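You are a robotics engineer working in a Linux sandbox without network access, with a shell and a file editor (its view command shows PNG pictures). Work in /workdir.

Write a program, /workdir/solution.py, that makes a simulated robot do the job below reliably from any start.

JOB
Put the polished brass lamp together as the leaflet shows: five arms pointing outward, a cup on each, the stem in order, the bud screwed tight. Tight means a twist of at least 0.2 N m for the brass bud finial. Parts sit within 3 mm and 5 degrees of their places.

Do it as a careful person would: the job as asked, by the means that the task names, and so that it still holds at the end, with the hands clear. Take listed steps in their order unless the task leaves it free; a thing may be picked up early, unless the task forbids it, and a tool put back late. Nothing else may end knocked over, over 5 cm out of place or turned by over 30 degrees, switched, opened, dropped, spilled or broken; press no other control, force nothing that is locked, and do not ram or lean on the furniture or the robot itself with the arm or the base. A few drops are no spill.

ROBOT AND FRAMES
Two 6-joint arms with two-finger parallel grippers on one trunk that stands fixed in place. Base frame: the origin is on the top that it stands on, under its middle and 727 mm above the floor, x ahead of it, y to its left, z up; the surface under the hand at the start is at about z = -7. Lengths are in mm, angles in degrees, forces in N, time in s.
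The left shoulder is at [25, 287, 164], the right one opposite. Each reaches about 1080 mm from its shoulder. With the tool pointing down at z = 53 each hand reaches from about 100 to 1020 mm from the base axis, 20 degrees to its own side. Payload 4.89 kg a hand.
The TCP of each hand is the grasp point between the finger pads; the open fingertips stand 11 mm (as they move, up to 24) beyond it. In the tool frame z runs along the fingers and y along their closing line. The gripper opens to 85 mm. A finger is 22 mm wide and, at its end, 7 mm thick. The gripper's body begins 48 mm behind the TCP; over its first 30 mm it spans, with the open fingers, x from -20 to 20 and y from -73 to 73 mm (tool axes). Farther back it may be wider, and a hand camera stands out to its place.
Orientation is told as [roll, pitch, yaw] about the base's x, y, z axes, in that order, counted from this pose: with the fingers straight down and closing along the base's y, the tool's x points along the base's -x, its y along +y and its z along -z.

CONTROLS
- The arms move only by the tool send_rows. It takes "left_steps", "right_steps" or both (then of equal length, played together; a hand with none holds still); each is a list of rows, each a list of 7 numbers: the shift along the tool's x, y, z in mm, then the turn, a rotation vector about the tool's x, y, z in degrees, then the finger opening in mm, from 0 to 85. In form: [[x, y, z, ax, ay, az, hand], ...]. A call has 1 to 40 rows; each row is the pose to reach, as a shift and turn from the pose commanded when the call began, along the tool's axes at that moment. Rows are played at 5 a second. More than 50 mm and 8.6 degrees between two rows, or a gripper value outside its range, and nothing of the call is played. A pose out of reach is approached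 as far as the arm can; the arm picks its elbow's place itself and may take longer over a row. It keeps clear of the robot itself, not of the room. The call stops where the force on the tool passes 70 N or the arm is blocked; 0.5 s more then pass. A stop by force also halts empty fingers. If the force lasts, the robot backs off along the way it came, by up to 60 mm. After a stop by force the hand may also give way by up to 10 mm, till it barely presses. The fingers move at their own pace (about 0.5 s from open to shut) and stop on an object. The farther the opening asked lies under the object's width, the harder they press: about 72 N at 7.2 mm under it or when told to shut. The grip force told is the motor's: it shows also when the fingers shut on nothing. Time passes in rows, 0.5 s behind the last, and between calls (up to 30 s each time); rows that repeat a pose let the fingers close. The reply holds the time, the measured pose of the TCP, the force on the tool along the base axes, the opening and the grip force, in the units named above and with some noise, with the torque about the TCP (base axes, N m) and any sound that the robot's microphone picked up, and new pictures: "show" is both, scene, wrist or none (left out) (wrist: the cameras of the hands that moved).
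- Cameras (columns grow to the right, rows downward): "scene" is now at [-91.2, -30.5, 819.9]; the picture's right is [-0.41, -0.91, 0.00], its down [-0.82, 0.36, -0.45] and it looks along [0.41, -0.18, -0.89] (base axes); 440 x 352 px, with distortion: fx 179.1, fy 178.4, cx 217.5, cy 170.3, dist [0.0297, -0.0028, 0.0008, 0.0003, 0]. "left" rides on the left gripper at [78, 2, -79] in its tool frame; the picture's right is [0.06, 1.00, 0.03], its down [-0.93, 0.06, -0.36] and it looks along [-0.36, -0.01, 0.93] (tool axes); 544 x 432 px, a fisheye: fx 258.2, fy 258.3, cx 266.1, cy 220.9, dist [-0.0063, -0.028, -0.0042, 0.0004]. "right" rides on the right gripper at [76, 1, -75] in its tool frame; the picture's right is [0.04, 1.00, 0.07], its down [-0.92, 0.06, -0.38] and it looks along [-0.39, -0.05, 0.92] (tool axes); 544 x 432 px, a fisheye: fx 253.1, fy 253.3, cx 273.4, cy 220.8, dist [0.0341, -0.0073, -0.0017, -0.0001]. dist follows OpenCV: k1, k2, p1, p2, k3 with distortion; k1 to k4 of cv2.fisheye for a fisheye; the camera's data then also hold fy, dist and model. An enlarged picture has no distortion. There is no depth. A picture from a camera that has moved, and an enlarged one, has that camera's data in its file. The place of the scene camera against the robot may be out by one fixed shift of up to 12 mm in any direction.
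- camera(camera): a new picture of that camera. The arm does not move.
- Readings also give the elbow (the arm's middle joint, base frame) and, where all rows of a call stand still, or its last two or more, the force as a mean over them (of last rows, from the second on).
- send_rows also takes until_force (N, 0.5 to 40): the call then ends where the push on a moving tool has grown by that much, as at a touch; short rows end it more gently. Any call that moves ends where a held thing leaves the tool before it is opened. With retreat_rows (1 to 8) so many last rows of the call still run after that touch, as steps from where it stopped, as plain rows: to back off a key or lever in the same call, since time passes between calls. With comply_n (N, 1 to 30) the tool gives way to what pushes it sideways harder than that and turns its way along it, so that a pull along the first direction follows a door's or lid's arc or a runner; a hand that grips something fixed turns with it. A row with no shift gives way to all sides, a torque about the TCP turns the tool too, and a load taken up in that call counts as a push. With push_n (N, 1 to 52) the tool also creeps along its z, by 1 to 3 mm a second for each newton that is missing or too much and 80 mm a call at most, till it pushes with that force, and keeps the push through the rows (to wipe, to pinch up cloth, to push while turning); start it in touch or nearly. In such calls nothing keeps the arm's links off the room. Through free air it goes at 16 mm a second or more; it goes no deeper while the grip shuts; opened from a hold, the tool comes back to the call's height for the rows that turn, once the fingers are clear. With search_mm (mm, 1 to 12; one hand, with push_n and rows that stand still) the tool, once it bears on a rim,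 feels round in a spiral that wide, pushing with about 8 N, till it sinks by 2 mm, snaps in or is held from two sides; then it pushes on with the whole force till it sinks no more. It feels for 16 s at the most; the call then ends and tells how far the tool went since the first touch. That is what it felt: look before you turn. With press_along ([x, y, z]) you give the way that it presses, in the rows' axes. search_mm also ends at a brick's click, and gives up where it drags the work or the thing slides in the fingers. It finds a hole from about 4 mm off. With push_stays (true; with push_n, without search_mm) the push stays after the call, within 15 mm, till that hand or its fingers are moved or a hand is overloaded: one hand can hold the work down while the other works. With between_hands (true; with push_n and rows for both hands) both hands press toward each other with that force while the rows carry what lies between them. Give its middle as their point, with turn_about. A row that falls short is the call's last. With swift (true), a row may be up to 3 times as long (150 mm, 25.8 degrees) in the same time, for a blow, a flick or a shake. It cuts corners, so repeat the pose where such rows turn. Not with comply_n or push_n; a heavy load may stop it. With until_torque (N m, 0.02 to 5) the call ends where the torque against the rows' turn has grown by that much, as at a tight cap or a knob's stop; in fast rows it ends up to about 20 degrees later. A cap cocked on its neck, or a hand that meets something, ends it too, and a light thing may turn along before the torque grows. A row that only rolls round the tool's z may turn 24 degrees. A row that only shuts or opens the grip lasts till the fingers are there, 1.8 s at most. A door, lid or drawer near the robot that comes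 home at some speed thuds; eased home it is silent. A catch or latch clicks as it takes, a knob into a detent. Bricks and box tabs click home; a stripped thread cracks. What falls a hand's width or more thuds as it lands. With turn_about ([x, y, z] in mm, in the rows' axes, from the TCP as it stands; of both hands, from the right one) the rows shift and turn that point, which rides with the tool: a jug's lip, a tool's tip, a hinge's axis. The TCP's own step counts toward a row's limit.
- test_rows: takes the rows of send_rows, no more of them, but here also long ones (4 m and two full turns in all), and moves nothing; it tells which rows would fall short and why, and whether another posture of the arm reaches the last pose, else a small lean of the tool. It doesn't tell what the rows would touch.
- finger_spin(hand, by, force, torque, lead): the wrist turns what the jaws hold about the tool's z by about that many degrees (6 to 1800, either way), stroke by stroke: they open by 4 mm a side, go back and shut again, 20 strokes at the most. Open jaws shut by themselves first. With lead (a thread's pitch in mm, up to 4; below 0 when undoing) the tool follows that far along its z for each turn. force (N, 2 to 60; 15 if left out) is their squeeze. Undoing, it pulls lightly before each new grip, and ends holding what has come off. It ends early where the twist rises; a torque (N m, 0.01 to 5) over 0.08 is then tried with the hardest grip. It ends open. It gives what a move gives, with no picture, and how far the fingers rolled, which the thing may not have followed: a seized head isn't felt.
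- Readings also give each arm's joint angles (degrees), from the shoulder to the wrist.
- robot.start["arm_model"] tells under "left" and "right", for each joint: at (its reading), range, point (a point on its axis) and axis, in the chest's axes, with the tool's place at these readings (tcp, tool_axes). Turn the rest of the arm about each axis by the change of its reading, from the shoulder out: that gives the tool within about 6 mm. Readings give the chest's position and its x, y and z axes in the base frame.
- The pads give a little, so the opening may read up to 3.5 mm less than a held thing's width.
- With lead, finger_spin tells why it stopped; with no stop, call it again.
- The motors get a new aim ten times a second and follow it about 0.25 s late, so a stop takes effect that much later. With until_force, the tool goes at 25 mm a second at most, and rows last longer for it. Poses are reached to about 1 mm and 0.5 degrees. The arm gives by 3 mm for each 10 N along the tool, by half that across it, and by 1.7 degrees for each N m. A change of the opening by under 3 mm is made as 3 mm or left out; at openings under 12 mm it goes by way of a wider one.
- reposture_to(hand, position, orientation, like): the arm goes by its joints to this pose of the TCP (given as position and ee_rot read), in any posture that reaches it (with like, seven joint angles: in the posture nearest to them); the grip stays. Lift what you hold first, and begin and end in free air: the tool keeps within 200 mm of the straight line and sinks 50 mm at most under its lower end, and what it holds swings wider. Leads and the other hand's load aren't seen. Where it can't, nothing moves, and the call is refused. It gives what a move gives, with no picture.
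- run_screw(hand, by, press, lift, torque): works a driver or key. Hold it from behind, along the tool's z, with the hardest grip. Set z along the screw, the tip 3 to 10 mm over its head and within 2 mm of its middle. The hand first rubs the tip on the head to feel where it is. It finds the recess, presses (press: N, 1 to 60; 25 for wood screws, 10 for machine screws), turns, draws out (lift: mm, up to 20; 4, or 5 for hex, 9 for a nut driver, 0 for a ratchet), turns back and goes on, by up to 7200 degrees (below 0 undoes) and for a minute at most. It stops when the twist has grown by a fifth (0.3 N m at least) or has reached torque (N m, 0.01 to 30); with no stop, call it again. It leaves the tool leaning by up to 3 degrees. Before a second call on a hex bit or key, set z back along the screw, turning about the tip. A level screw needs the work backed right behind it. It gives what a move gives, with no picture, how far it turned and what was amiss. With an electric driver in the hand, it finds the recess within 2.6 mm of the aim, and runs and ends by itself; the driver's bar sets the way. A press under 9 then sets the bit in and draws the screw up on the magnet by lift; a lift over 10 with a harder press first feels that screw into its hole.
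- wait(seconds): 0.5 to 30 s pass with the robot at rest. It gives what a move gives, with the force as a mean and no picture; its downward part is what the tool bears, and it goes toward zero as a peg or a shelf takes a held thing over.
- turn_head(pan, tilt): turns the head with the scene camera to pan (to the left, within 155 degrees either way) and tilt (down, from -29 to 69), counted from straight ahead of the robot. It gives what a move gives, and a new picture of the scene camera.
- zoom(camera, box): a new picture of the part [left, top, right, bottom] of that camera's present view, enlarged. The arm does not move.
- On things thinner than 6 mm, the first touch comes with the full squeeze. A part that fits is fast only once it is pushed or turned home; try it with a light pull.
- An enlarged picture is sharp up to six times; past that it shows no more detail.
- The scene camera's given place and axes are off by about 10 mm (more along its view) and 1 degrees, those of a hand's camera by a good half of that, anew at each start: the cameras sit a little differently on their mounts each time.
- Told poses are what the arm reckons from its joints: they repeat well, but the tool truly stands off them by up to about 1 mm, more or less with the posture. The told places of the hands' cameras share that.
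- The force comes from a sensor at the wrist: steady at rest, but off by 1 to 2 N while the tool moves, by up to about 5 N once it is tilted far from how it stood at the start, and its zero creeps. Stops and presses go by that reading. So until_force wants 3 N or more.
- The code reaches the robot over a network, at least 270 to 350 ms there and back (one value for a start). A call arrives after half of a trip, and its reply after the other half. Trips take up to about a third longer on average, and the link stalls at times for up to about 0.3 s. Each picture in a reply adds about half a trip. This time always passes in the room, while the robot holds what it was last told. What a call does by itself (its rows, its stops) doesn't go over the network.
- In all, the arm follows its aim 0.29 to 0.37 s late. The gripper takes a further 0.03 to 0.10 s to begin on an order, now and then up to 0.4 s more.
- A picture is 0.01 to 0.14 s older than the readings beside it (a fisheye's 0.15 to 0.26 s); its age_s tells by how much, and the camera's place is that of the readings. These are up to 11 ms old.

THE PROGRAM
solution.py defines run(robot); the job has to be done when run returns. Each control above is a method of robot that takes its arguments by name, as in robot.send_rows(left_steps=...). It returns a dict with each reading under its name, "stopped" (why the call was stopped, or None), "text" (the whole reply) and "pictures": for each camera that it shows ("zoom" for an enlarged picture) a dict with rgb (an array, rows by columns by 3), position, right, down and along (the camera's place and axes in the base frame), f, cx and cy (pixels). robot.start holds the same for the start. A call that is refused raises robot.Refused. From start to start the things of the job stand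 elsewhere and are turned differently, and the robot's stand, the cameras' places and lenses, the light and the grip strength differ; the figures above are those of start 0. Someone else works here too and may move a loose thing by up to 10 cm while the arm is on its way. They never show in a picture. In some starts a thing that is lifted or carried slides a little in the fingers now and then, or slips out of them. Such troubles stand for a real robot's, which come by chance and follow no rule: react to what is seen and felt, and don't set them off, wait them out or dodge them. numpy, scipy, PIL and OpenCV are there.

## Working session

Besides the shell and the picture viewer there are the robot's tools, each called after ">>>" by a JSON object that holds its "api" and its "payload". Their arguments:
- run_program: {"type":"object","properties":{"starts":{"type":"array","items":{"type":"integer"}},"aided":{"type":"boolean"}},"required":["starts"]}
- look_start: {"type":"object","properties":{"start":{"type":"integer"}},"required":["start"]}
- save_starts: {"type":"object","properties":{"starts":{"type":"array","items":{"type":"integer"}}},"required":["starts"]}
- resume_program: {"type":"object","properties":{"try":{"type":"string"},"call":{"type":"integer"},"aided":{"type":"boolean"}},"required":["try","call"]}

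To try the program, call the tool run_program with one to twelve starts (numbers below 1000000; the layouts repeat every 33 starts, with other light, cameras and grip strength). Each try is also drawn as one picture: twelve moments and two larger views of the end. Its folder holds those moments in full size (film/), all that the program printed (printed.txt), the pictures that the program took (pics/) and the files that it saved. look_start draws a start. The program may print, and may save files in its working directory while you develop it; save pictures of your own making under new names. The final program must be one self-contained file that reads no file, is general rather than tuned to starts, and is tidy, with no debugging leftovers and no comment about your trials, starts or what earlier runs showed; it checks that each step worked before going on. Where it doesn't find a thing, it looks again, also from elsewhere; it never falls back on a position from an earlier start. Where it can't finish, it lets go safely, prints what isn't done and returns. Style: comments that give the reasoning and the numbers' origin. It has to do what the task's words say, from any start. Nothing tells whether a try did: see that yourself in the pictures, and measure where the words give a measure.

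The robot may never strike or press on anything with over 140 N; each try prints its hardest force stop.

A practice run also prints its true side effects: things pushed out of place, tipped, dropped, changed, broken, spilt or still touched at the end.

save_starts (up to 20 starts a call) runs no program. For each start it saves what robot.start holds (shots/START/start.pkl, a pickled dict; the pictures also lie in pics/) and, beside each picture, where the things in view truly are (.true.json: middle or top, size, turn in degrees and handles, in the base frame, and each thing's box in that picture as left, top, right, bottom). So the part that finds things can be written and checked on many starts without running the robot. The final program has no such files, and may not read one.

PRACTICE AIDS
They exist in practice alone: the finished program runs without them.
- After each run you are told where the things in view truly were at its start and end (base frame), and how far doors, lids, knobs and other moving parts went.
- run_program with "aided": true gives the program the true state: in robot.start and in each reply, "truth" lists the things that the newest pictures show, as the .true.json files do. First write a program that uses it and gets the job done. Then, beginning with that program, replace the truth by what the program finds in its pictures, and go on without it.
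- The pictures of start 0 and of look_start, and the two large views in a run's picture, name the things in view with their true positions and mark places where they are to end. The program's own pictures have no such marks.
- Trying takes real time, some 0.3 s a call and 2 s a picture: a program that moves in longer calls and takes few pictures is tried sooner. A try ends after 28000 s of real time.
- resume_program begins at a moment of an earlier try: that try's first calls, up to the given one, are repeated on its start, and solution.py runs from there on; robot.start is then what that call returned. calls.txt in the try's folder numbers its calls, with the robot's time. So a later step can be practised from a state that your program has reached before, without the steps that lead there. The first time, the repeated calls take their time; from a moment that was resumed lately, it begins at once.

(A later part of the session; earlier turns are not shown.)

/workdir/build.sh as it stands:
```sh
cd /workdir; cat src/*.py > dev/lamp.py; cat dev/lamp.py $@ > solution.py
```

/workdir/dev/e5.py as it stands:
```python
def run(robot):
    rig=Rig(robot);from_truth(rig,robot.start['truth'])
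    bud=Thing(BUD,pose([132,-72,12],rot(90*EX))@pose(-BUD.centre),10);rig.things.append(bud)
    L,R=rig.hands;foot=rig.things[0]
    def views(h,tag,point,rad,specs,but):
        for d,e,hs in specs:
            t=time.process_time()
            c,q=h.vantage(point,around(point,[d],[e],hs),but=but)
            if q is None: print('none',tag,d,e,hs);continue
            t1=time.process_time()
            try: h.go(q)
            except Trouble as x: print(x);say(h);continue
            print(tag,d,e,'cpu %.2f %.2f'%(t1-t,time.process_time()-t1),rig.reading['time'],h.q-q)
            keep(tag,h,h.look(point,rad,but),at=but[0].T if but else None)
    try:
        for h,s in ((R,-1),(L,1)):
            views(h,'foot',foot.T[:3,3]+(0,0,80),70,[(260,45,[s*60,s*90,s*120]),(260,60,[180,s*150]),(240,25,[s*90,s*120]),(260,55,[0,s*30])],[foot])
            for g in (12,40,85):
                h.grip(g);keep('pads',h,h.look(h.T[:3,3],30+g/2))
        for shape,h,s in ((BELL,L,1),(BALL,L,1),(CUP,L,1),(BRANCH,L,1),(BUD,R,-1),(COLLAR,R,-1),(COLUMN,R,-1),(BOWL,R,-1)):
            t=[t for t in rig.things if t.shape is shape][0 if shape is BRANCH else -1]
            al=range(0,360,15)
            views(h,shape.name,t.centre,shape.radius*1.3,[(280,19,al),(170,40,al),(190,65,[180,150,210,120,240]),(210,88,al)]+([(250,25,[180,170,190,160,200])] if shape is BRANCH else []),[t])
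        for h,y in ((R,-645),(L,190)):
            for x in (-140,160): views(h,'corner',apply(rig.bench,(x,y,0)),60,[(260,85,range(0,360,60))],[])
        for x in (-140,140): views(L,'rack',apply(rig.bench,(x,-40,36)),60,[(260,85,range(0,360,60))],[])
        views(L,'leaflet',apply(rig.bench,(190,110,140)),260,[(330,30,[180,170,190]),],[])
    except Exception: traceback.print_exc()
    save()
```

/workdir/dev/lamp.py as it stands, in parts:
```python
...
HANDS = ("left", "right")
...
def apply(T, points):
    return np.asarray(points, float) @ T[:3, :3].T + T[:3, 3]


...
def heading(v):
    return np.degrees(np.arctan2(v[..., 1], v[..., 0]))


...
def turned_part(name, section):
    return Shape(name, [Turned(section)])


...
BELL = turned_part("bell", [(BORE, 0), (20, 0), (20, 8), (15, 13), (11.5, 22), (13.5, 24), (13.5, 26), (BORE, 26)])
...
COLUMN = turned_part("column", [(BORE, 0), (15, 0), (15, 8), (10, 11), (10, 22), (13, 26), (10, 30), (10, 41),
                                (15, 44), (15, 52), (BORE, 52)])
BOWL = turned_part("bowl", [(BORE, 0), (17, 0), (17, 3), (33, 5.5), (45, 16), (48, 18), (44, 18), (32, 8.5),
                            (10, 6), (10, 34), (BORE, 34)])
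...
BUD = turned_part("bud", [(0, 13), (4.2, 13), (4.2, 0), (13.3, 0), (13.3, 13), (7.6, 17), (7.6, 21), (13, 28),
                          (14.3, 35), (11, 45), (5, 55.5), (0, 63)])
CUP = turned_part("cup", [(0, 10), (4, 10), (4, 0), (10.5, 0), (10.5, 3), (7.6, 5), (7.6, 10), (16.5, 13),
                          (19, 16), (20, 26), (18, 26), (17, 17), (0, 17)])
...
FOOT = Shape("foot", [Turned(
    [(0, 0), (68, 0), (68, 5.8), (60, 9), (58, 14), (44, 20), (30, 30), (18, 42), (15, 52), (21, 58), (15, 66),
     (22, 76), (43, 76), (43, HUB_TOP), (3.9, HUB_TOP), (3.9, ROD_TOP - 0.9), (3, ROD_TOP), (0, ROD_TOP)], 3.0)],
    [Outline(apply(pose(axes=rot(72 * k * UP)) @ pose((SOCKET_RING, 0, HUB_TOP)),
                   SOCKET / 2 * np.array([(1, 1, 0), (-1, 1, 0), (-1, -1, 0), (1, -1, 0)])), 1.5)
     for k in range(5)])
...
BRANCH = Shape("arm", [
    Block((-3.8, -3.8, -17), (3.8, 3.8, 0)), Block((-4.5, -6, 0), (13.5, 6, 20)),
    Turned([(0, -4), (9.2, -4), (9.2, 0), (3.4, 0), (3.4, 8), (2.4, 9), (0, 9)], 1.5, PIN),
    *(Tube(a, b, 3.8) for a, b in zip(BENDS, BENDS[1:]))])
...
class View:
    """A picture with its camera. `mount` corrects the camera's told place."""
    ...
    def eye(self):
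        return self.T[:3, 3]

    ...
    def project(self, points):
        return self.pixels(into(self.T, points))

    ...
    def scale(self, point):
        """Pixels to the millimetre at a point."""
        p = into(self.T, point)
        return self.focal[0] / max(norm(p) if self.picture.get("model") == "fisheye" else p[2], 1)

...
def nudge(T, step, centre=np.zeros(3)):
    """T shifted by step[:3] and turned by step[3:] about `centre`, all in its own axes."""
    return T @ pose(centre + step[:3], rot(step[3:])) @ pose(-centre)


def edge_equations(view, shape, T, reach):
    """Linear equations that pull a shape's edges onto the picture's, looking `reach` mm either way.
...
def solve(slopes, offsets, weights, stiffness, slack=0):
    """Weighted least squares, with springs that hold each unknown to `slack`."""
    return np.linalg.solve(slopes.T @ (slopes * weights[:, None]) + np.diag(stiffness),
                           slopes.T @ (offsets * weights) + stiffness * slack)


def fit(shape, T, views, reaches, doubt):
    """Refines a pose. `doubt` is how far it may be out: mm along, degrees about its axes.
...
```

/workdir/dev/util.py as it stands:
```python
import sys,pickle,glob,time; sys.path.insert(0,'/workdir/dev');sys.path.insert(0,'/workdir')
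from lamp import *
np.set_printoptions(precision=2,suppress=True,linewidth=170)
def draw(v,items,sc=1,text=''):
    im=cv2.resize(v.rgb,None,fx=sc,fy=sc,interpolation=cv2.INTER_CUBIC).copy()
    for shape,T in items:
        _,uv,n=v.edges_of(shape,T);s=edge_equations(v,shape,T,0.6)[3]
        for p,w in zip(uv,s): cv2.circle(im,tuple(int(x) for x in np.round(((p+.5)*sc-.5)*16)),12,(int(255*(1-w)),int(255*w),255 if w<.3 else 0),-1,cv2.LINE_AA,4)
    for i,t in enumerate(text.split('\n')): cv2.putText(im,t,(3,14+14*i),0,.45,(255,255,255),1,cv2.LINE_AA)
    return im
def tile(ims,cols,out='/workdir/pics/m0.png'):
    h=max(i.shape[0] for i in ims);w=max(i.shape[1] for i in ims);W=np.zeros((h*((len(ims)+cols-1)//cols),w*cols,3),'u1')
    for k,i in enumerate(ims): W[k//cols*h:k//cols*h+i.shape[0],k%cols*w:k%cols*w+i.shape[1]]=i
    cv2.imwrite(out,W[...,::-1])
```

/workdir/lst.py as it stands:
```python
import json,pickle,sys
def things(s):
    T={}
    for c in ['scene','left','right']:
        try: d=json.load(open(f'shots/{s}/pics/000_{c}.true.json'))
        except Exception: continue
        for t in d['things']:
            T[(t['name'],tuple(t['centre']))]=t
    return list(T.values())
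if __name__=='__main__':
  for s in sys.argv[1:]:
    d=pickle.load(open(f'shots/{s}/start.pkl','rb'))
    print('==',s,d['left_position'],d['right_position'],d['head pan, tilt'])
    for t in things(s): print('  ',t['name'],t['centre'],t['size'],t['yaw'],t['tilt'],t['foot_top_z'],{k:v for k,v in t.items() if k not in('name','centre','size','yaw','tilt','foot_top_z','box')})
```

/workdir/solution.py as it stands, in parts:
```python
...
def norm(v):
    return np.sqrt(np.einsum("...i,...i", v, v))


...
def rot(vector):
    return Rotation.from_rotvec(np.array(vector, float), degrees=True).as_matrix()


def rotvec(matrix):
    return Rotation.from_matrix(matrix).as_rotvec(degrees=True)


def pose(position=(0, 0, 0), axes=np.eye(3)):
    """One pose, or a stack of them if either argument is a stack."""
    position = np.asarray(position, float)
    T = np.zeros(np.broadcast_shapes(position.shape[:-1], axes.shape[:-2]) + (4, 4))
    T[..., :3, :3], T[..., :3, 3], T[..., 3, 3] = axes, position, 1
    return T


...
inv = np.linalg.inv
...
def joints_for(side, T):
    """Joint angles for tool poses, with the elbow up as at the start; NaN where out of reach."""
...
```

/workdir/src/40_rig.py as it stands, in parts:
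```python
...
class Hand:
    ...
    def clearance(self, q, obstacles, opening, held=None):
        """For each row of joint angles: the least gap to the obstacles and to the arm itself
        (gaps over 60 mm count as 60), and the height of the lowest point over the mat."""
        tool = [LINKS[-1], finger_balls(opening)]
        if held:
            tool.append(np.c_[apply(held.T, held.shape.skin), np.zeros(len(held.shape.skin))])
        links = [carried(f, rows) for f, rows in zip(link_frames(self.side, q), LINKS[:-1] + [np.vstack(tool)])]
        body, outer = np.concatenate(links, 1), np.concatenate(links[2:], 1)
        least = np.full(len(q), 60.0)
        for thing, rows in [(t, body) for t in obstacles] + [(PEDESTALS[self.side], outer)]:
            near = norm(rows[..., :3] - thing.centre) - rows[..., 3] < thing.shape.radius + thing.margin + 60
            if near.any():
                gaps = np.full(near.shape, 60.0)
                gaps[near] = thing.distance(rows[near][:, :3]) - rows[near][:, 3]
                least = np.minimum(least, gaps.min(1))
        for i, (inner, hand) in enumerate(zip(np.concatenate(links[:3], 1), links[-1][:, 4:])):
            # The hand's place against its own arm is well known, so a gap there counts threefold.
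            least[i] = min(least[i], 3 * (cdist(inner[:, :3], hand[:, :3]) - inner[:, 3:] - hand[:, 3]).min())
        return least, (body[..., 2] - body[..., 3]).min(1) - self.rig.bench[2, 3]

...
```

>>> {"api": "run_program", "payload": {"starts": [2], "aided": true}}

```text
start 2: the program ran to its end; ended at 12 s after 12 calls; force stops 0; side effects: none; picture: runs/009_start2/film.png
truly, at the start (base frame, mm): branch lamp foot middle [325.0, -5.0, 142.0], turned -80.0 degrees; brass lamp arm middle [192.0, 223.0, 45.0], turned 92.0 degrees; brass lamp arm middle [248.0, 225.0, 45.0], turned 92.0 degrees; brass lamp arm middle [304.0, 227.0, 45.0], turned 92.0 degrees; brass lamp arm middle [360.0, 230.0, 45.0], turned 92.0 degrees; brass lamp arm middle [415.0, 232.0, 45.0], turned 92.0 degrees; small oil cup middle [75.0, 297.0, 12.0], turned 157.0 degrees; small oil cup middle [193.0, -368.0, 21.0], turned 28.0 degrees; small oil cup middle [326.0, 403.0, 21.0], turned 21.0 degrees; small oil cup middle [412.0, 386.0, 21.0], turned 26.0 degrees; small oil cup middle [285.0, 304.0, 21.0], turned -112.0 degrees; brass bell piece middle [355.0, 140.0, 21.0], turned 52.0 degrees; brass ball piece middle [206.0, 98.0, 22.0], turned 131.0 degrees; brass column middle [317.0, -259.0, 34.0], turned 131.0 degrees; large oil bowl middle [420.0, -350.0, 25.0], turned -98.0 degrees; brass collar middle [197.0, 1.0, 16.0], turned -13.0 degrees
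truly, at the end (base frame, mm): branch lamp foot middle [325.0, -5.0, 142.0], turned -80.0 degrees; brass lamp arm middle [192.0, 223.0, 45.0], turned 92.0 degrees; brass lamp arm middle [248.0, 225.0, 45.0], turned 92.0 degrees; brass lamp arm middle [304.0, 227.0, 45.0], turned 92.0 degrees; brass lamp arm middle [360.0, 230.0, 45.0], turned 92.0 degrees; brass lamp arm middle [415.0, 232.0, 45.0], turned 92.0 degrees; small oil cup middle [75.0, 297.0, 12.0], turned 157.0 degrees; small oil cup middle [193.0, -368.0, 21.0], turned 28.0 degrees; small oil cup middle [326.0, 403.0, 21.0], turned 21.0 degrees; small oil cup middle [412.0, 386.0, 21.0], turned 26.0 degrees; small oil cup middle [285.0, 304.0, 21.0], turned -112.0 degrees; brass bell piece middle [355.0, 140.0, 21.0], turned 52.0 degrees; brass ball piece middle [206.0, 98.0, 22.0], turned 131.0 degrees; brass column middle [317.0, -259.0, 34.0], turned 131.0 degrees; large oil bowl middle [420.0, -350.0, 25.0], turned -98.0 degrees; brass collar middle [197.0, 1.0, 16.0], turned -13.0 degrees
none foot 260 45 [-60, -90, -120]
none foot 260 60 [180, -150]
none foot 240 25 [-90, -120]
none foot 260 55 [0, -30]
none foot 260 45 [60, 90, 120]
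none foot 260 60 [180, 150]
none foot 240 25 [90, 120]
none foot 260 55 [0, 30]
none bell 280 19 range(0, 360, 15)
none bell 170 40 range(0, 360, 15)
none bell 190 65 [180, 150, 210, 120, 240]
none bell 210 88 range(0, 360, 15)
none ball 280 19 range(0, 360, 15)
none ball 170 40 range(0, 360, 15)
none ball 190 65 [180, 150, 210, 120, 240]
none ball 210 88 range(0, 360, 15)
none cup 280 19 range(0, 360, 15)
none cup 170 40 range(0, 360, 15)
none cup 190 65 [180, 150, 210, 120, 240]
none cup 210 88 range(0, 360, 15)
none arm 280 19 range(0, 360, 15)
none arm 170 40 range(0, 360, 15)
none arm 190 65 [180, 150, 210, 120, 240]
none arm 210 88 range(0, 360, 15)
none arm 250 25 [180, 170, 190, 160, 200]
none bud 280 19 range(0, 360, 15)
none bud 170 40 range(0, 360, 15)
none bud 190 65 [180, 150, 210, 120, 240]
none bud 210 88 range(0, 360, 15)
none collar 280 19 range(0, 360, 15)
none collar 170 40 range(0, 360, 15)
none collar 190 65 [180, 150, 210, 120, 240]
none collar 210 88 range(0, 360, 15)
none column 280 19 range(0, 360, 15)
none column 170 40 range(0, 360, 15)
none column 190 65 [180, 150, 210, 120, 240]
none column 210 88 range(0, 360, 15)
none bowl 280 19 range(0, 360, 15)
none bowl 170 40 range(0, 360, 15)
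none bowl 190 65 [180, 150, 210, 120, 240]
none bowl 210 88 range(0, 360, 15)
none corner 260 85 range(0, 360, 60)
none corner 260 85 range(0, 360, 60)
none corner 260 85 range(0, 360, 60)
none corner 260 85 range(0, 360, 60)
none rack 260 85 range(0, 360, 60)
none rack 260 85 range(0, 360, 60)
none leaflet 330 30 [180, 170, 190]
```

```bash
cd /workdir && sed -i 's/return least, (body\[..., 2\] - body\[..., 3\]).min(1) - self.rig.bench\[2, 3\]/return least, (outer[..., 2] - outer[..., 3]).min(1) - self.rig.bench[2, 3]/' src/40_rig.py && cat > dev/mock.py <<'E'
import sys,pickle,copy;sys.path.insert(0,'/workdir')
import numpy as np
import solution as S
from lst import things
from scipy.spatial.transform import Rotation
class Mock:
    class Refused(Exception): pass
    def __init__(s,n):
        s.start=pickle.load(open(f'/workdir/shots/{n}/start.pkl','rb'));s.start['truth']=things(n);s.r=dict(s.start)
    def T(s,h): return S.pose(s.r[h+'_position'],Rotation.from_euler('xyz',s.r[h+'_ee_rot'],degrees=True).as_matrix()@S.DOWN)
    def send_rows(s,**k):
        s.r=dict(s.r)
        for h in S.HANDS:
            rows=k.get(h+'_steps')
            if not rows: continue
            T0=s.T(h);P=T0;assert len(rows)<=40
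            for r in rows:
                T=T0@S.pose(r[:3],S.rot(r[3:6]));D=S.inv(P)@T;P=T
                assert S.norm(D[:3,3])<=50 and S.norm(S.rotvec(D[:3,:3]))<=8.6,(D,)
            q=S.joints_for(h,T)
            if not np.isnan(q[0]): s.r[h+'_joint angles']=np.insert(q,2,0)
            s.r[h+'_position']=T[:3,3];s.r[h+'_ee_rot']=Rotation.from_matrix(T[:3,:3]@S.DOWN).as_euler('xyz',degrees=True);s.r[h+'_finger_gap']=rows[-1][6]
            s.r['time']=round(s.r['time']+.2*len(rows)+.85,1)
        return s.r
    def zoom(s,camera,box): return {'pictures':{'zoom':s.start['pictures'][camera]}}
    def camera(s,camera): return {'pictures':{camera:s.start['pictures'][camera]}}
if __name__=='__main__':
    import os;os.chdir('/tmp') if 0 else None
    for n in sys.argv[1:]: S.run(Mock(int(n)))
E
sh build.sh dev/aid.py dev/e5.py && python3 dev/mock.py 2 | cut -c1-40 | paste - - -; rm -f log.pkl
```

```text
foot 260 45 cpu 0.18 0.02 3.3 [-0. -0.  	foot 260 60 cpu 0.01 0.16 7.5 [ 0.  0. -	foot 240 25 cpu 0.01 0.02 10.3 [ 0. -0. 
foot 260 55 cpu 0.01 0.01 15.6 [ 0.  0. 	foot 260 45 cpu 0.01 0.02 22.1 [ 0. -0. 	foot 260 60 cpu 0.01 0.09 25.7 [-0.  0. 
foot 240 25 cpu 0.01 0.02 28.8 [ 0.  0. 	foot 260 55 cpu 0.01 0.02 34.1 [-0. -0. 	bell 280 19 cpu 0.08 0.18 45.6 [ 0.  0. 
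none bell 170 40 range(0, 360, 15)	bell 190 65 cpu 0.02 0.17 50.2 [ 0.  0. 	bell 210 88 cpu 0.05 0.01 52.3 [-0. -0. 
ball 280 19 cpu 0.07 0.68 61.0 [ 0.  0. 	none ball 170 40 range(0, 360, 15)	ball 190 65 cpu 0.02 0.02 63.5 [ 0.  0. 
ball 210 88 cpu 0.05 0.01 65.5 [ 0.  0. 	cup 280 19 cpu 0.08 0.10 70.3 [ 0.  0. -	none cup 170 40 range(0, 360, 15)
cup 190 65 cpu 0.02 0.10 74.0 [ 0. -0.  	cup 210 88 cpu 0.05 0.01 76.6 [ 0. -0.  	arm 280 19 cpu 0.06 0.12 81.2 [-0.  0.  
arm 170 40 cpu 0.06 0.02 83.6 [ 0.  0. -	arm 190 65 cpu 0.02 0.02 88.4 [ 0.  0. -	arm 210 88 cpu 0.05 0.01 91.0 [ 0.  0. -
arm 250 25 cpu 0.02 0.22 96.0 [-0. -0.  	none bud 280 19 range(0, 360, 15)	none bud 170 40 range(0, 360, 15)
bud 190 65 cpu 0.02 0.24 102.8 [ 0.  0. 	bud 210 88 cpu 0.05 0.01 105.4 [-0.  0. 	collar 280 19 cpu 0.06 0.19 111.8 [ 0.  
collar 170 40 cpu 0.05 0.22 116.2 [ 0. -	collar 190 65 cpu 0.02 0.10 120.2 [-0.  	collar 210 88 cpu 0.05 0.01 123.6 [ 0. -
column 280 19 cpu 0.05 0.11 128.1 [-0. -	column 170 40 cpu 0.05 0.16 132.3 [ 0.  	column 190 65 cpu 0.02 0.01 135.2 [ 0.  
column 210 88 cpu 0.05 0.01 137.8 [ 0.  	bowl 280 19 cpu 0.05 0.02 142.2 [ 0.  0.	bowl 170 40 cpu 0.05 0.01 144.4 [ 0.  0.
bowl 190 65 cpu 0.02 0.08 149.2 [ 0.  0.	bowl 210 88 cpu 0.04 0.01 151.8 [ 0. -0.	corner 260 85 cpu 0.02 0.01 153.8 [ 0. -
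corner 260 85 cpu 0.02 0.02 157.2 [-0.  	corner 260 85 cpu 0.02 0.02 161.0 [ 0.  	corner 260 85 cpu 0.02 0.01 163.2 [ 0.  
rack 260 85 cpu 0.02 0.01 166.6 [-0. -0.	rack 260 85 cpu 0.02 0.01 169.2 [ 0.  0.	leaflet 330 30 cpu 0.01 0.02 172.4 [-0. 
```

```bash
cd /workdir && sed -i 's/(170,40,al)/(200,40,al)/; s/print(tag,d,e,.cpu.*$/print(tag,d,e,abs(h.q-q).max().round(1),end="; ")/' dev/e5.py && sh build.sh dev/aid.py dev/e5.py
```

```text
(no output)
```

>>> {"api": "run_program", "payload": {"starts": [2], "aided": true}}

```text
start 2: the program ran to its end; ended at 217 s after 122 calls; force stops 0; side effects: none; picture: runs/010_start2/film.png
truly, at the start (base frame, mm): branch lamp foot middle [325.0, -5.0, 142.0], turned -80.0 degrees; brass lamp arm middle [192.0, 223.0, 45.0], turned 92.0 degrees; brass lamp arm middle [248.0, 225.0, 45.0], turned 92.0 degrees; brass lamp arm middle [304.0, 227.0, 45.0], turned 92.0 degrees; brass lamp arm middle [360.0, 230.0, 45.0], turned 92.0 degrees; brass lamp arm middle [415.0, 232.0, 45.0], turned 92.0 degrees; small oil cup middle [75.0, 297.0, 12.0], turned 157.0 degrees; small oil cup middle [193.0, -368.0, 21.0], turned 28.0 degrees; small oil cup middle [326.0, 403.0, 21.0], turned 21.0 degrees; small oil cup middle [412.0, 386.0, 21.0], turned 26.0 degrees; small oil cup middle [285.0, 304.0, 21.0], turned -112.0 degrees; brass bell piece middle [355.0, 140.0, 21.0], turned 52.0 degrees; brass ball piece middle [206.0, 98.0, 22.0], turned 131.0 degrees; brass column middle [317.0, -259.0, 34.0], turned 131.0 degrees; large oil bowl middle [420.0, -350.0, 25.0], turned -98.0 degrees; brass collar middle [197.0, 1.0, 16.0], turned -13.0 degrees
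truly, at the end (base frame, mm): branch lamp foot middle [325.0, -5.0, 142.0], turned -80.0 degrees; brass lamp arm middle [192.0, 223.0, 45.0], turned 92.0 degrees; brass lamp arm middle [248.0, 225.0, 45.0], turned 92.0 degrees; brass lamp arm middle [304.0, 227.0, 45.0], turned 92.0 degrees; brass lamp arm middle [360.0, 230.0, 45.0], turned 92.0 degrees; brass lamp arm middle [415.0, 232.0, 45.0], turned 92.0 degrees; small oil cup middle [193.0, -368.0, 21.0], turned 28.0 degrees; small oil cup middle [326.0, 403.0, 21.0], turned 21.0 degrees; small oil cup middle [412.0, 386.0, 21.0], turned 26.0 degrees; small oil cup middle [285.0, 304.0, 21.0], turned -112.0 degrees; brass bell piece middle [355.0, 140.0, 21.0], turned 52.0 degrees; brass ball piece middle [206.0, 98.0, 22.0], turned 131.0 degrees; brass column middle [317.0, -259.0, 34.0], turned 131.0 degrees; large oil bowl middle [420.0, -350.0, 25.0], turned -98.0 degrees; brass collar middle [197.0, 1.0, 16.0], turned -13.0 degrees; brass bud finial middle [132.0, -72.0, 14.0], turned 178.0 degrees
foot 260 45 0.3; foot 260 60 0.3; foot 240 25 0.2; foot 260 55 0.6; foot 260 45 0.3; foot 260 60 0.4; foot 240 25 0.3; foot 260 55 0.1; bell 280 19 0.2; bell 200 40 0.1; bell 190 65 0.3; bell 210 88 0.2; ball 280 19 0.3; ball 200 40 0.2; ball 190 65 0.2; ball 210 88 0.1; cup 280 19 0.2; cup 200 40 0.3; cup 190 65 0.5; cup 210 88 0.5; arm 280 19 0.4; arm 200 40 0.2; arm 190 65 0.4; arm 210 88 0.2; arm 250 25 0.3; none bud 280 19 range(0, 360, 15)
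bud 200 40 0.5; bud 190 65 0.2; bud 210 88 0.2; collar 280 19 0.4; collar 200 40 0.4; collar 190 65 0.2; collar 210 88 0.1; column 280 19 0.3; column 200 40 0.2; column 190 65 0.3; column 210 88 0.3; bowl 280 19 0.1; bowl 200 40 0.3; bowl 190 65 0.3; bowl 210 88 0.3; corner 260 85 0.4; corner 260 85 0.2; corner 260 85 0.4; corner 260 85 0.5; rack 260 85 0.5; rack 260 85 0.3; leaflet 330 30 0.5;
```

```bash
cd /workdir && cat > dev/t4.py <<'E'
from util import *
log=pickle.load(open('runs/010_start2/log.pkl','rb'))
M={};FT={}
for h in HANDS:
    V=[View(e['pic']) for e in log if e['hand']==h and e['tag']=='foot'];T=log[0]['at'];m=np.eye(4)
    for reach in (10,10,8,6,5,4,3,2,1.5,1,1,.7,.7):
        for v in V: v.T=v.told@m
        a,b,o,s=map(np.concatenate,zip(*(edge_equations(v,FOOT,T,reach) for v in V)))
        st=solve(np.c_[a,b],o,s/reach**2,1/np.array([20,20,20,1e-3,1e-3,20,10,10,10,1,1,1.])**2)
        T=nudge(T,st[:6],FOOT.centre);m=nudge(m,st[6:])
    M[h]=m;FT[h]=T
    print(h,T[:3,3],heading(T[:,0]),m[:3,3],rotvec(m[:3,:3]),s.mean())
def views(tag): return [View(e['pic'],M[e['hand']]) for e in log if e['tag']==tag]
def at(tag): return [e['at'] for e in log if e['tag']==tag][0]
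if __name__=='__main__':
  ims=[]
  for sh in [globals()[a] for a in sys.argv[1:]]:
    V=views(sh.name);T=at(sh.name)
    T,s=fit(sh,T,V,(3,2,2,1.5,1,1,.7,.7),[3,3,3,5,5,5] if sh in(BRANCH,BUD) else [3,3,1,0,0,0]);print(sh.name,T[:3,3]-at(sh.name)[:3,3],s.mean())
    for v in V[:4]:
        im=draw(v,[(sh,T)]);c=v.project(apply(T,sh.centre));k=400/(2.2*sh.radius*v.scale(T[:3,3]))
        ims.append(cv2.warpAffine(im,np.array([[k,0,200-k*c[0]],[0,k,200-k*c[1]]]),(400,400),flags=cv2.INTER_CUBIC))
    ims+=[ims[0]*0]*(-len(ims)%4)
  tile(ims,4)
E
python3 dev/t4.py BELL BALL CUP COLLAR
```

```text
left [325.36  -5.62   8.51] -98.01079894166546 [-3.73  1.22  6.17] [-0.39 -0.1  -0.44] 0.8496571415452848
right [324.69  -5.35   8.15] -98.0969027032312 [ -2.27  -0.68 -13.05] [-0.18  0.13 -0.21] 0.8396111848632485
bell [ 0.7  -0.09  0.63] 0.6503793938035806
ball [ 0.22 -0.51  0.26] 0.860938553658636
cup [-0.23  0.26  0.19] 0.6505852877181357
collar [0.13 0.15 0.15] 0.89989656525462
```

View /workdir/pics/m0.png

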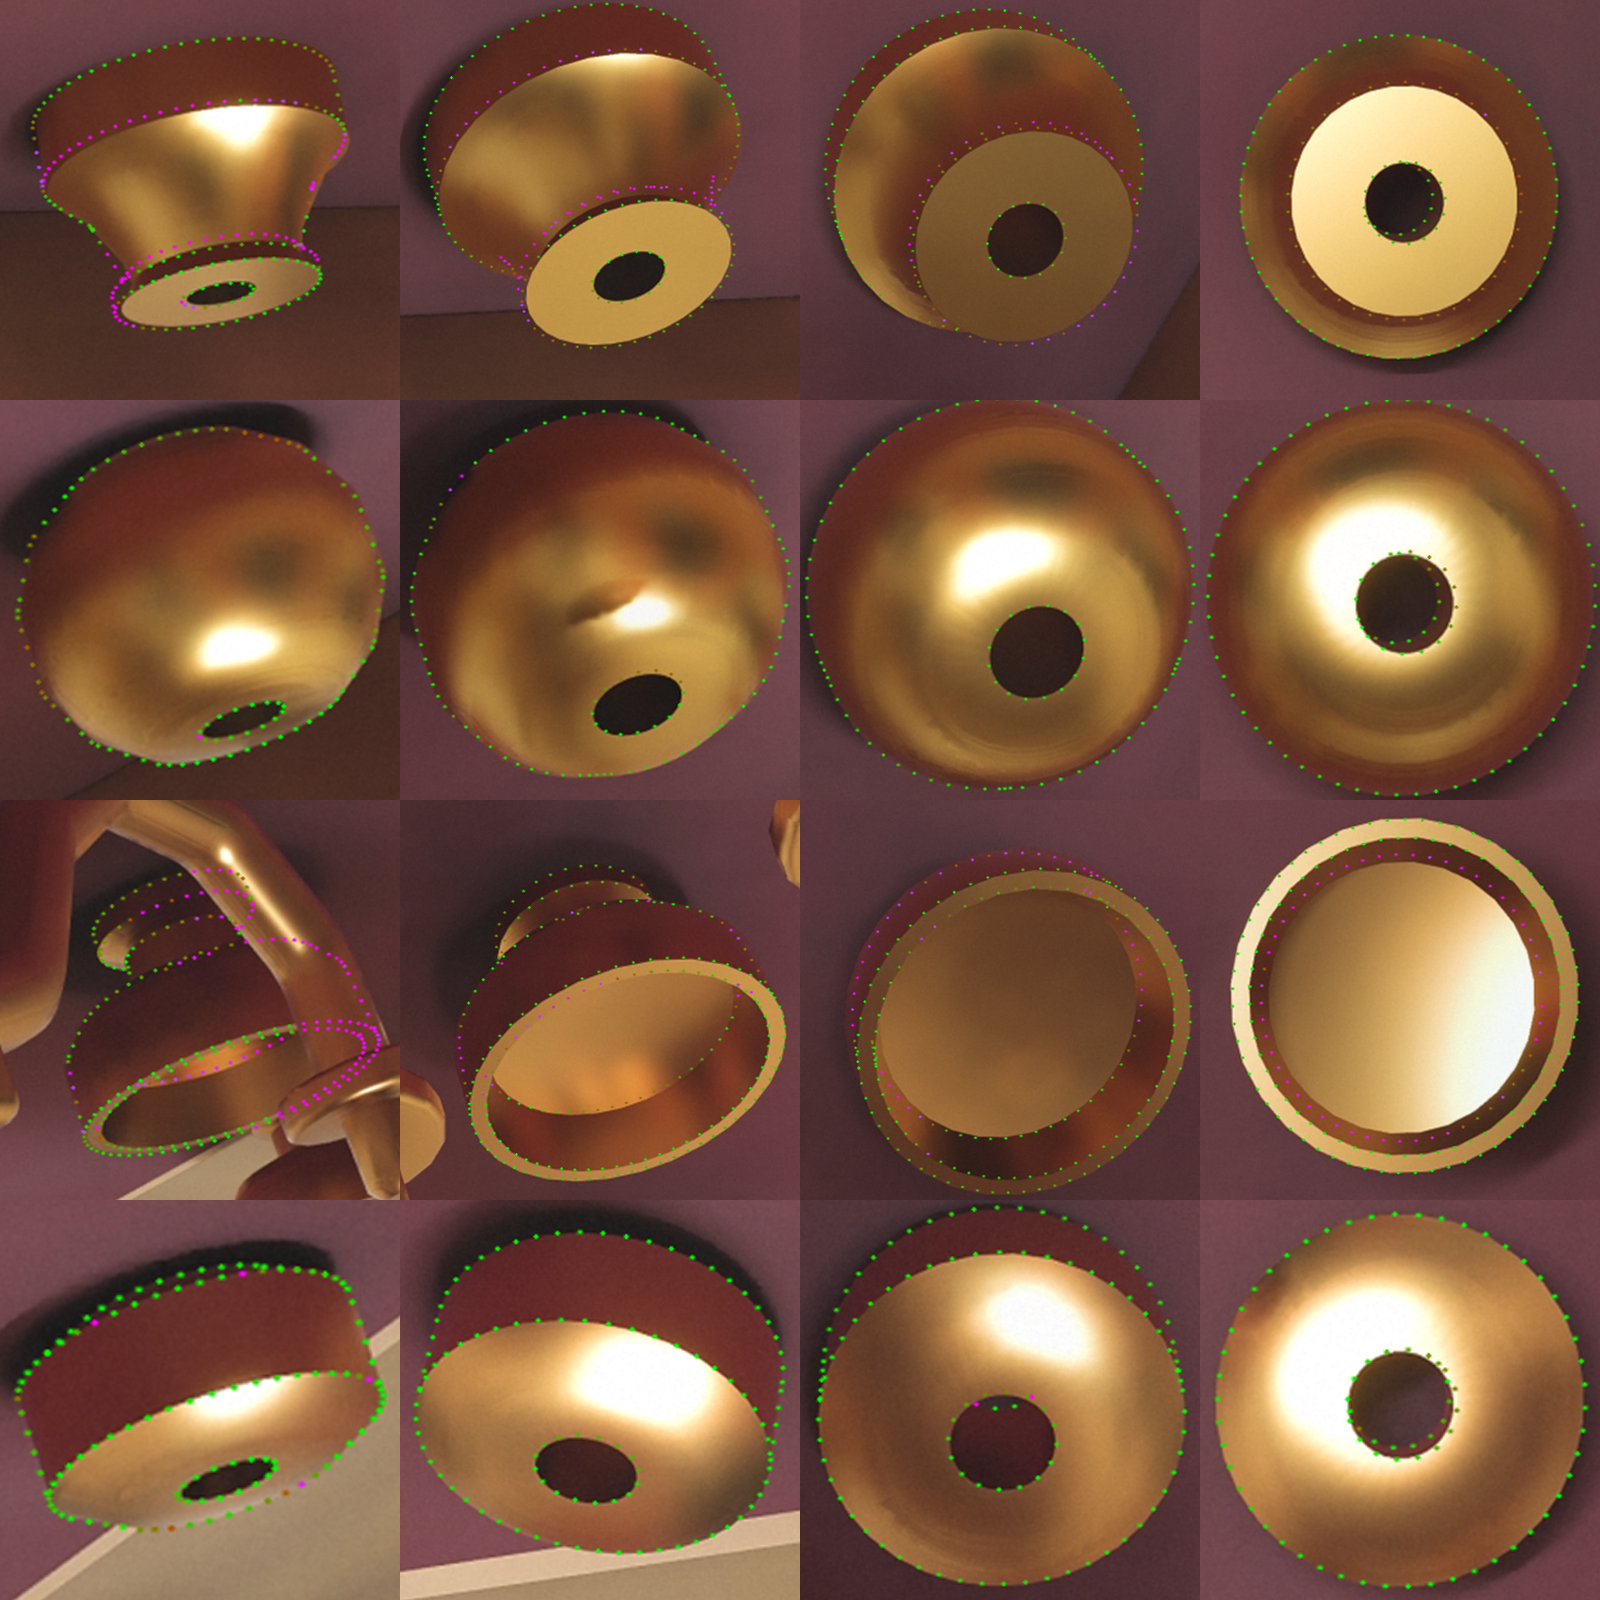

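```bash
cd /workdir && grep -i -A1 bell runs/008_start2/printed.txt runs/006_start2/printed.txt | cut -c1-170 | head -24; cat > dev/t5.py <<'E'
from t4 import *
def refine(sh,free,extra=(),doubt=[3,3,1,0,0,0]):
    sec=sh.solids[0].section.copy();V=views(sh.name);T=at(sh.name)
    mk=lambda s: turned_part(sh.name,s)
    for reach in (2,2,1.5,1.5,1,1,.7,.7,.5,.5):
        T,_=fit(mk(sec),T,V,(reach*2,reach,reach),doubt)
        for idx,c in free:
            ds=np.array([-.35,-.12,0,.12,.35])*reach;sc=[]
            for d in ds:
                s=sec.copy();s[idx,c]+=d;S=mk(s);sc.append(np.concatenate([edge_equations(v,S,T,reach)[3] for v in V]).mean()-abs(d)*.002)
            sec[idx,c]+=ds[np.argmax(sc)]
    print(sh.name,round(max(sc),3),T[:3,3]-at(sh.name)[:3,3],T[:3,2],[tuple(x) for x in sec.round(1).tolist()])
def both(*i): return [([k],c) for k in i for c in (0,1)]
refine(BELL,[([0,7],0),([1],0),([6],0)]+both(2,3,4,5))
refine(CUP,[([3],0),([9],0),([10],0),([11],0),([11,12],1)]+both(4,8))
refine(COLUMN,[([1,2,8,9],0),([2],1),([8],1)]+both(3,4,5,6,7))
refine(BOWL,[([8,9],0),([8],1)]+both(3,4,5,6,7))
refine(BUD,[([1,2],0),([3,4],0),([4],1),([11],1)]+both(5,6,7,8,9,10),doubt=[3,3,3,5,5,0])
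E
python3 dev/t5.py; python3 dev/t4.py COLUMN BOWL BUD BRANCH | tail -4
```

```text
runs/008_start2/printed.txt:bell down 112.5 [356.1, 143.0, 53.5] [3.3, -0.3, 0.2] F [-10.0, 13.2, 56.6] M [2.04, 0.34, 0.02] gap 57.6 20.7 q [25.7, 4.0, 0.0, 133.9, 136.7
runs/008_start2/printed.txt-STOP send_rows stopped in row 1 (left hand): the force on the tool passed its limit at 97 N (the readings are from after the stop); the comman
runs/008_start2/printed.txt:bell grip 113.6 [356.2, 141.4, 46.3] [2.4, 0.1, 0.3] F [1.8, 2.7, 4.2] M [0.05, 0.05, 0.0] gap 54.0 2.0 q [25.3, 4.9, 0.0, 134.5, 138.2, 92.1,
runs/008_start2/printed.txt:bell up 116.2 [353.2, 134.2, 394.3] [1.5, -0.6, -0.1] F [0.0, 0.4, -0.9] M [-0.08, -0.01, 0.0] gap 0.0 75.4 q [26.2, -13.3, 0.0, 94.7, 81.2, 9
runs/008_start2/printed.txt-STOP send_rows stopped in row 2 (left hand): the force on the tool changed by as much as was asked; the commanded pose now lies on the row's l
runs/008_start2/printed.txt:bell back 135.0 [354.9, 139.2, 58.3] [0.0, 0.0, -0.1] F [0.3, 0.2, 0.6] M [-0.04, 0.03, 0.02] gap 0.0 84.4 q [24.4, 2.6, 0.0, 134.7, 137.3, 90
runs/008_start2/printed.txt-cup down 146.6 [412.7, 386.6, 45.9] [0.2, 0.2, -90.0] F [0.1, 0.1, 0.5] M [-0.02, 0.02, 0.02] gap 55.2 0.4 q [-16.7, -3.2, 0.0, 143.4, 140.3, 
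--
runs/008_start2/printed.txt:{'stopped': None, 'text': "left hand would fall short: row 1, 2, 3 (row 1: the arm would meet the robot's body; short by 171.0 mm and 0.0 degr
runs/008_start2/printed.txt-172.34691262245178
--
runs/006_start2/printed.txt:bell down 152.3 [356.8, 141.8, 57.3] [0.2, -0.4, 19.8] F [-0.2, -0.3, 0.0] M [0.02, -0.06, -0.01] gap 50.0 0.0 q [50.0, 29.2, 0.0, 98.0, 127.6
runs/006_start2/printed.txt:bell grip 154.1 [355.4, 140.2, 58.1] [-0.1, -0.2, 19.8] F [-0.3, -3.0, 16.6] M [-0.06, 0.07, -0.04] gap 0.0 84.3 q [50.0, 29.0, 0.0, 98.0, 127
runs/006_start2/printed.txt-STOP send_rows stopped in row 3 (right hand): the held thing left the tool; the commanded pose is now the measured one
runs/006_start2/printed.txt:bell up 157.9 [354.5, 140.0, 385.1] [0.1, 0.3, 19.8] F [0.1, 0.0, -0.7] M [-0.01, 0.0, -0.02] gap 0.0 75.5 q [50.0, 18.1, 0.0, 63.2, 81.1, 89.
runs/006_start2/printed.txt-STOP send_rows stopped in row 3 (right hand): the arm was blocked (forearm on something outside); the commanded pose is now the measured one
--
runs/006_start2/printed.txt:bell back 178.3 [355.0, 140.0, 58.2] [0.1, 0.0, 19.9] F [0.0, -0.5, 0.8] M [0.03, -0.04, -0.01] gap 0.0 84.7 q [50.0, 28.9, 0.0, 98.1, 127.0, 
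runs/006_start2/printed.txt-cup down 189.9 [284.2, 305.6, 97.0] [0.4, -0.4, 89.8] F [-0.2, -0.1, 0.3] M [0.01, -0.04, 0.03] gap 55.2 0.5 q [62.5, 41.5, 0.0, 70.0, 111.7, 
left [325.36  -5.62   8.51] -98.01079894166546 [-3.73  1.22  6.17] [-0.39 -0.1  -0.44] 0.8496571415452848
right [324.69  -5.35   8.15] -98.0969027032312 [ -2.27  -0.68 -13.05] [-0.18  0.13 -0.21] 0.8396111848632485
bell 0.862 [ 0.69 -0.2   0.54] [-0. -0.  1.] [(4.5, 0.0), (19.9, 0.0), (20.0, 8.9), (16.1, 12.9), (10.7, 22.8), (12.5, 25.0), (13.1, 26.0), (4.5, 26.0)]
cup 0.717 [-0.23  0.28  0.29] [-0. -0.  1.] [(0.0, 10.0), (4.0, 10.0), (4.0, 0.0), (10.8, 0.0), (9.2, 2.5), (7.6, 5.0), (7.6, 10.0), (16.5, 13.0), (19.5, 16.1), (20.0, 26.0), (17.9, 26.0), (16.1, 17.8), (0.0, 17.8)]
column 0.801 [ 0.45 -0.31  0.41] [-0.  0.  1.] [(4.7, 0.0), (15.0, 0.0), (15.0, 7.9), (9.9, 10.9), (9.9, 22.0), (12.9, 25.9), (10.1, 30.0), (9.9, 40.8), (15.0, 44.0), (15.0, 52.0), (4.7, 52.0)]
bowl 0.732 [0.06 0.49 0.4 ] [ 0. -0.  1.] [(4.7, 0.0), (17.0, 0.0), (17.0, 3.0), (32.3, 6.3), (44.7, 16.7), (47.0, 18.0), (44.9, 17.2), (32.0, 8.7), (10.0, 5.2), (10.0, 34.0), (4.7, 34.0)]
bud 0.838 [-0.07  2.18  1.04] [-0.01 -1.    0.02] [(0.0, 13.0), (4.2, 13.0), (4.2, 0.0), (13.9, 0.0), (13.9, 12.3), (7.6, 16.1), (8.3, 20.7), (13.9, 28.0), (14.9, 35.0), (11.3, 45.2), (5.5, 55.5), (0.0, 64.3)]
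column [ 0.45 -0.32  0.37] 0.846136293749787
bowl [ 0.24 -0.56 -0.13] 0.4228097513627592
bud [0.41 2.37 1.42] 0.5084075766488457
arm [ 0.08 -0.68  2.04] 0.5394543931800921
```

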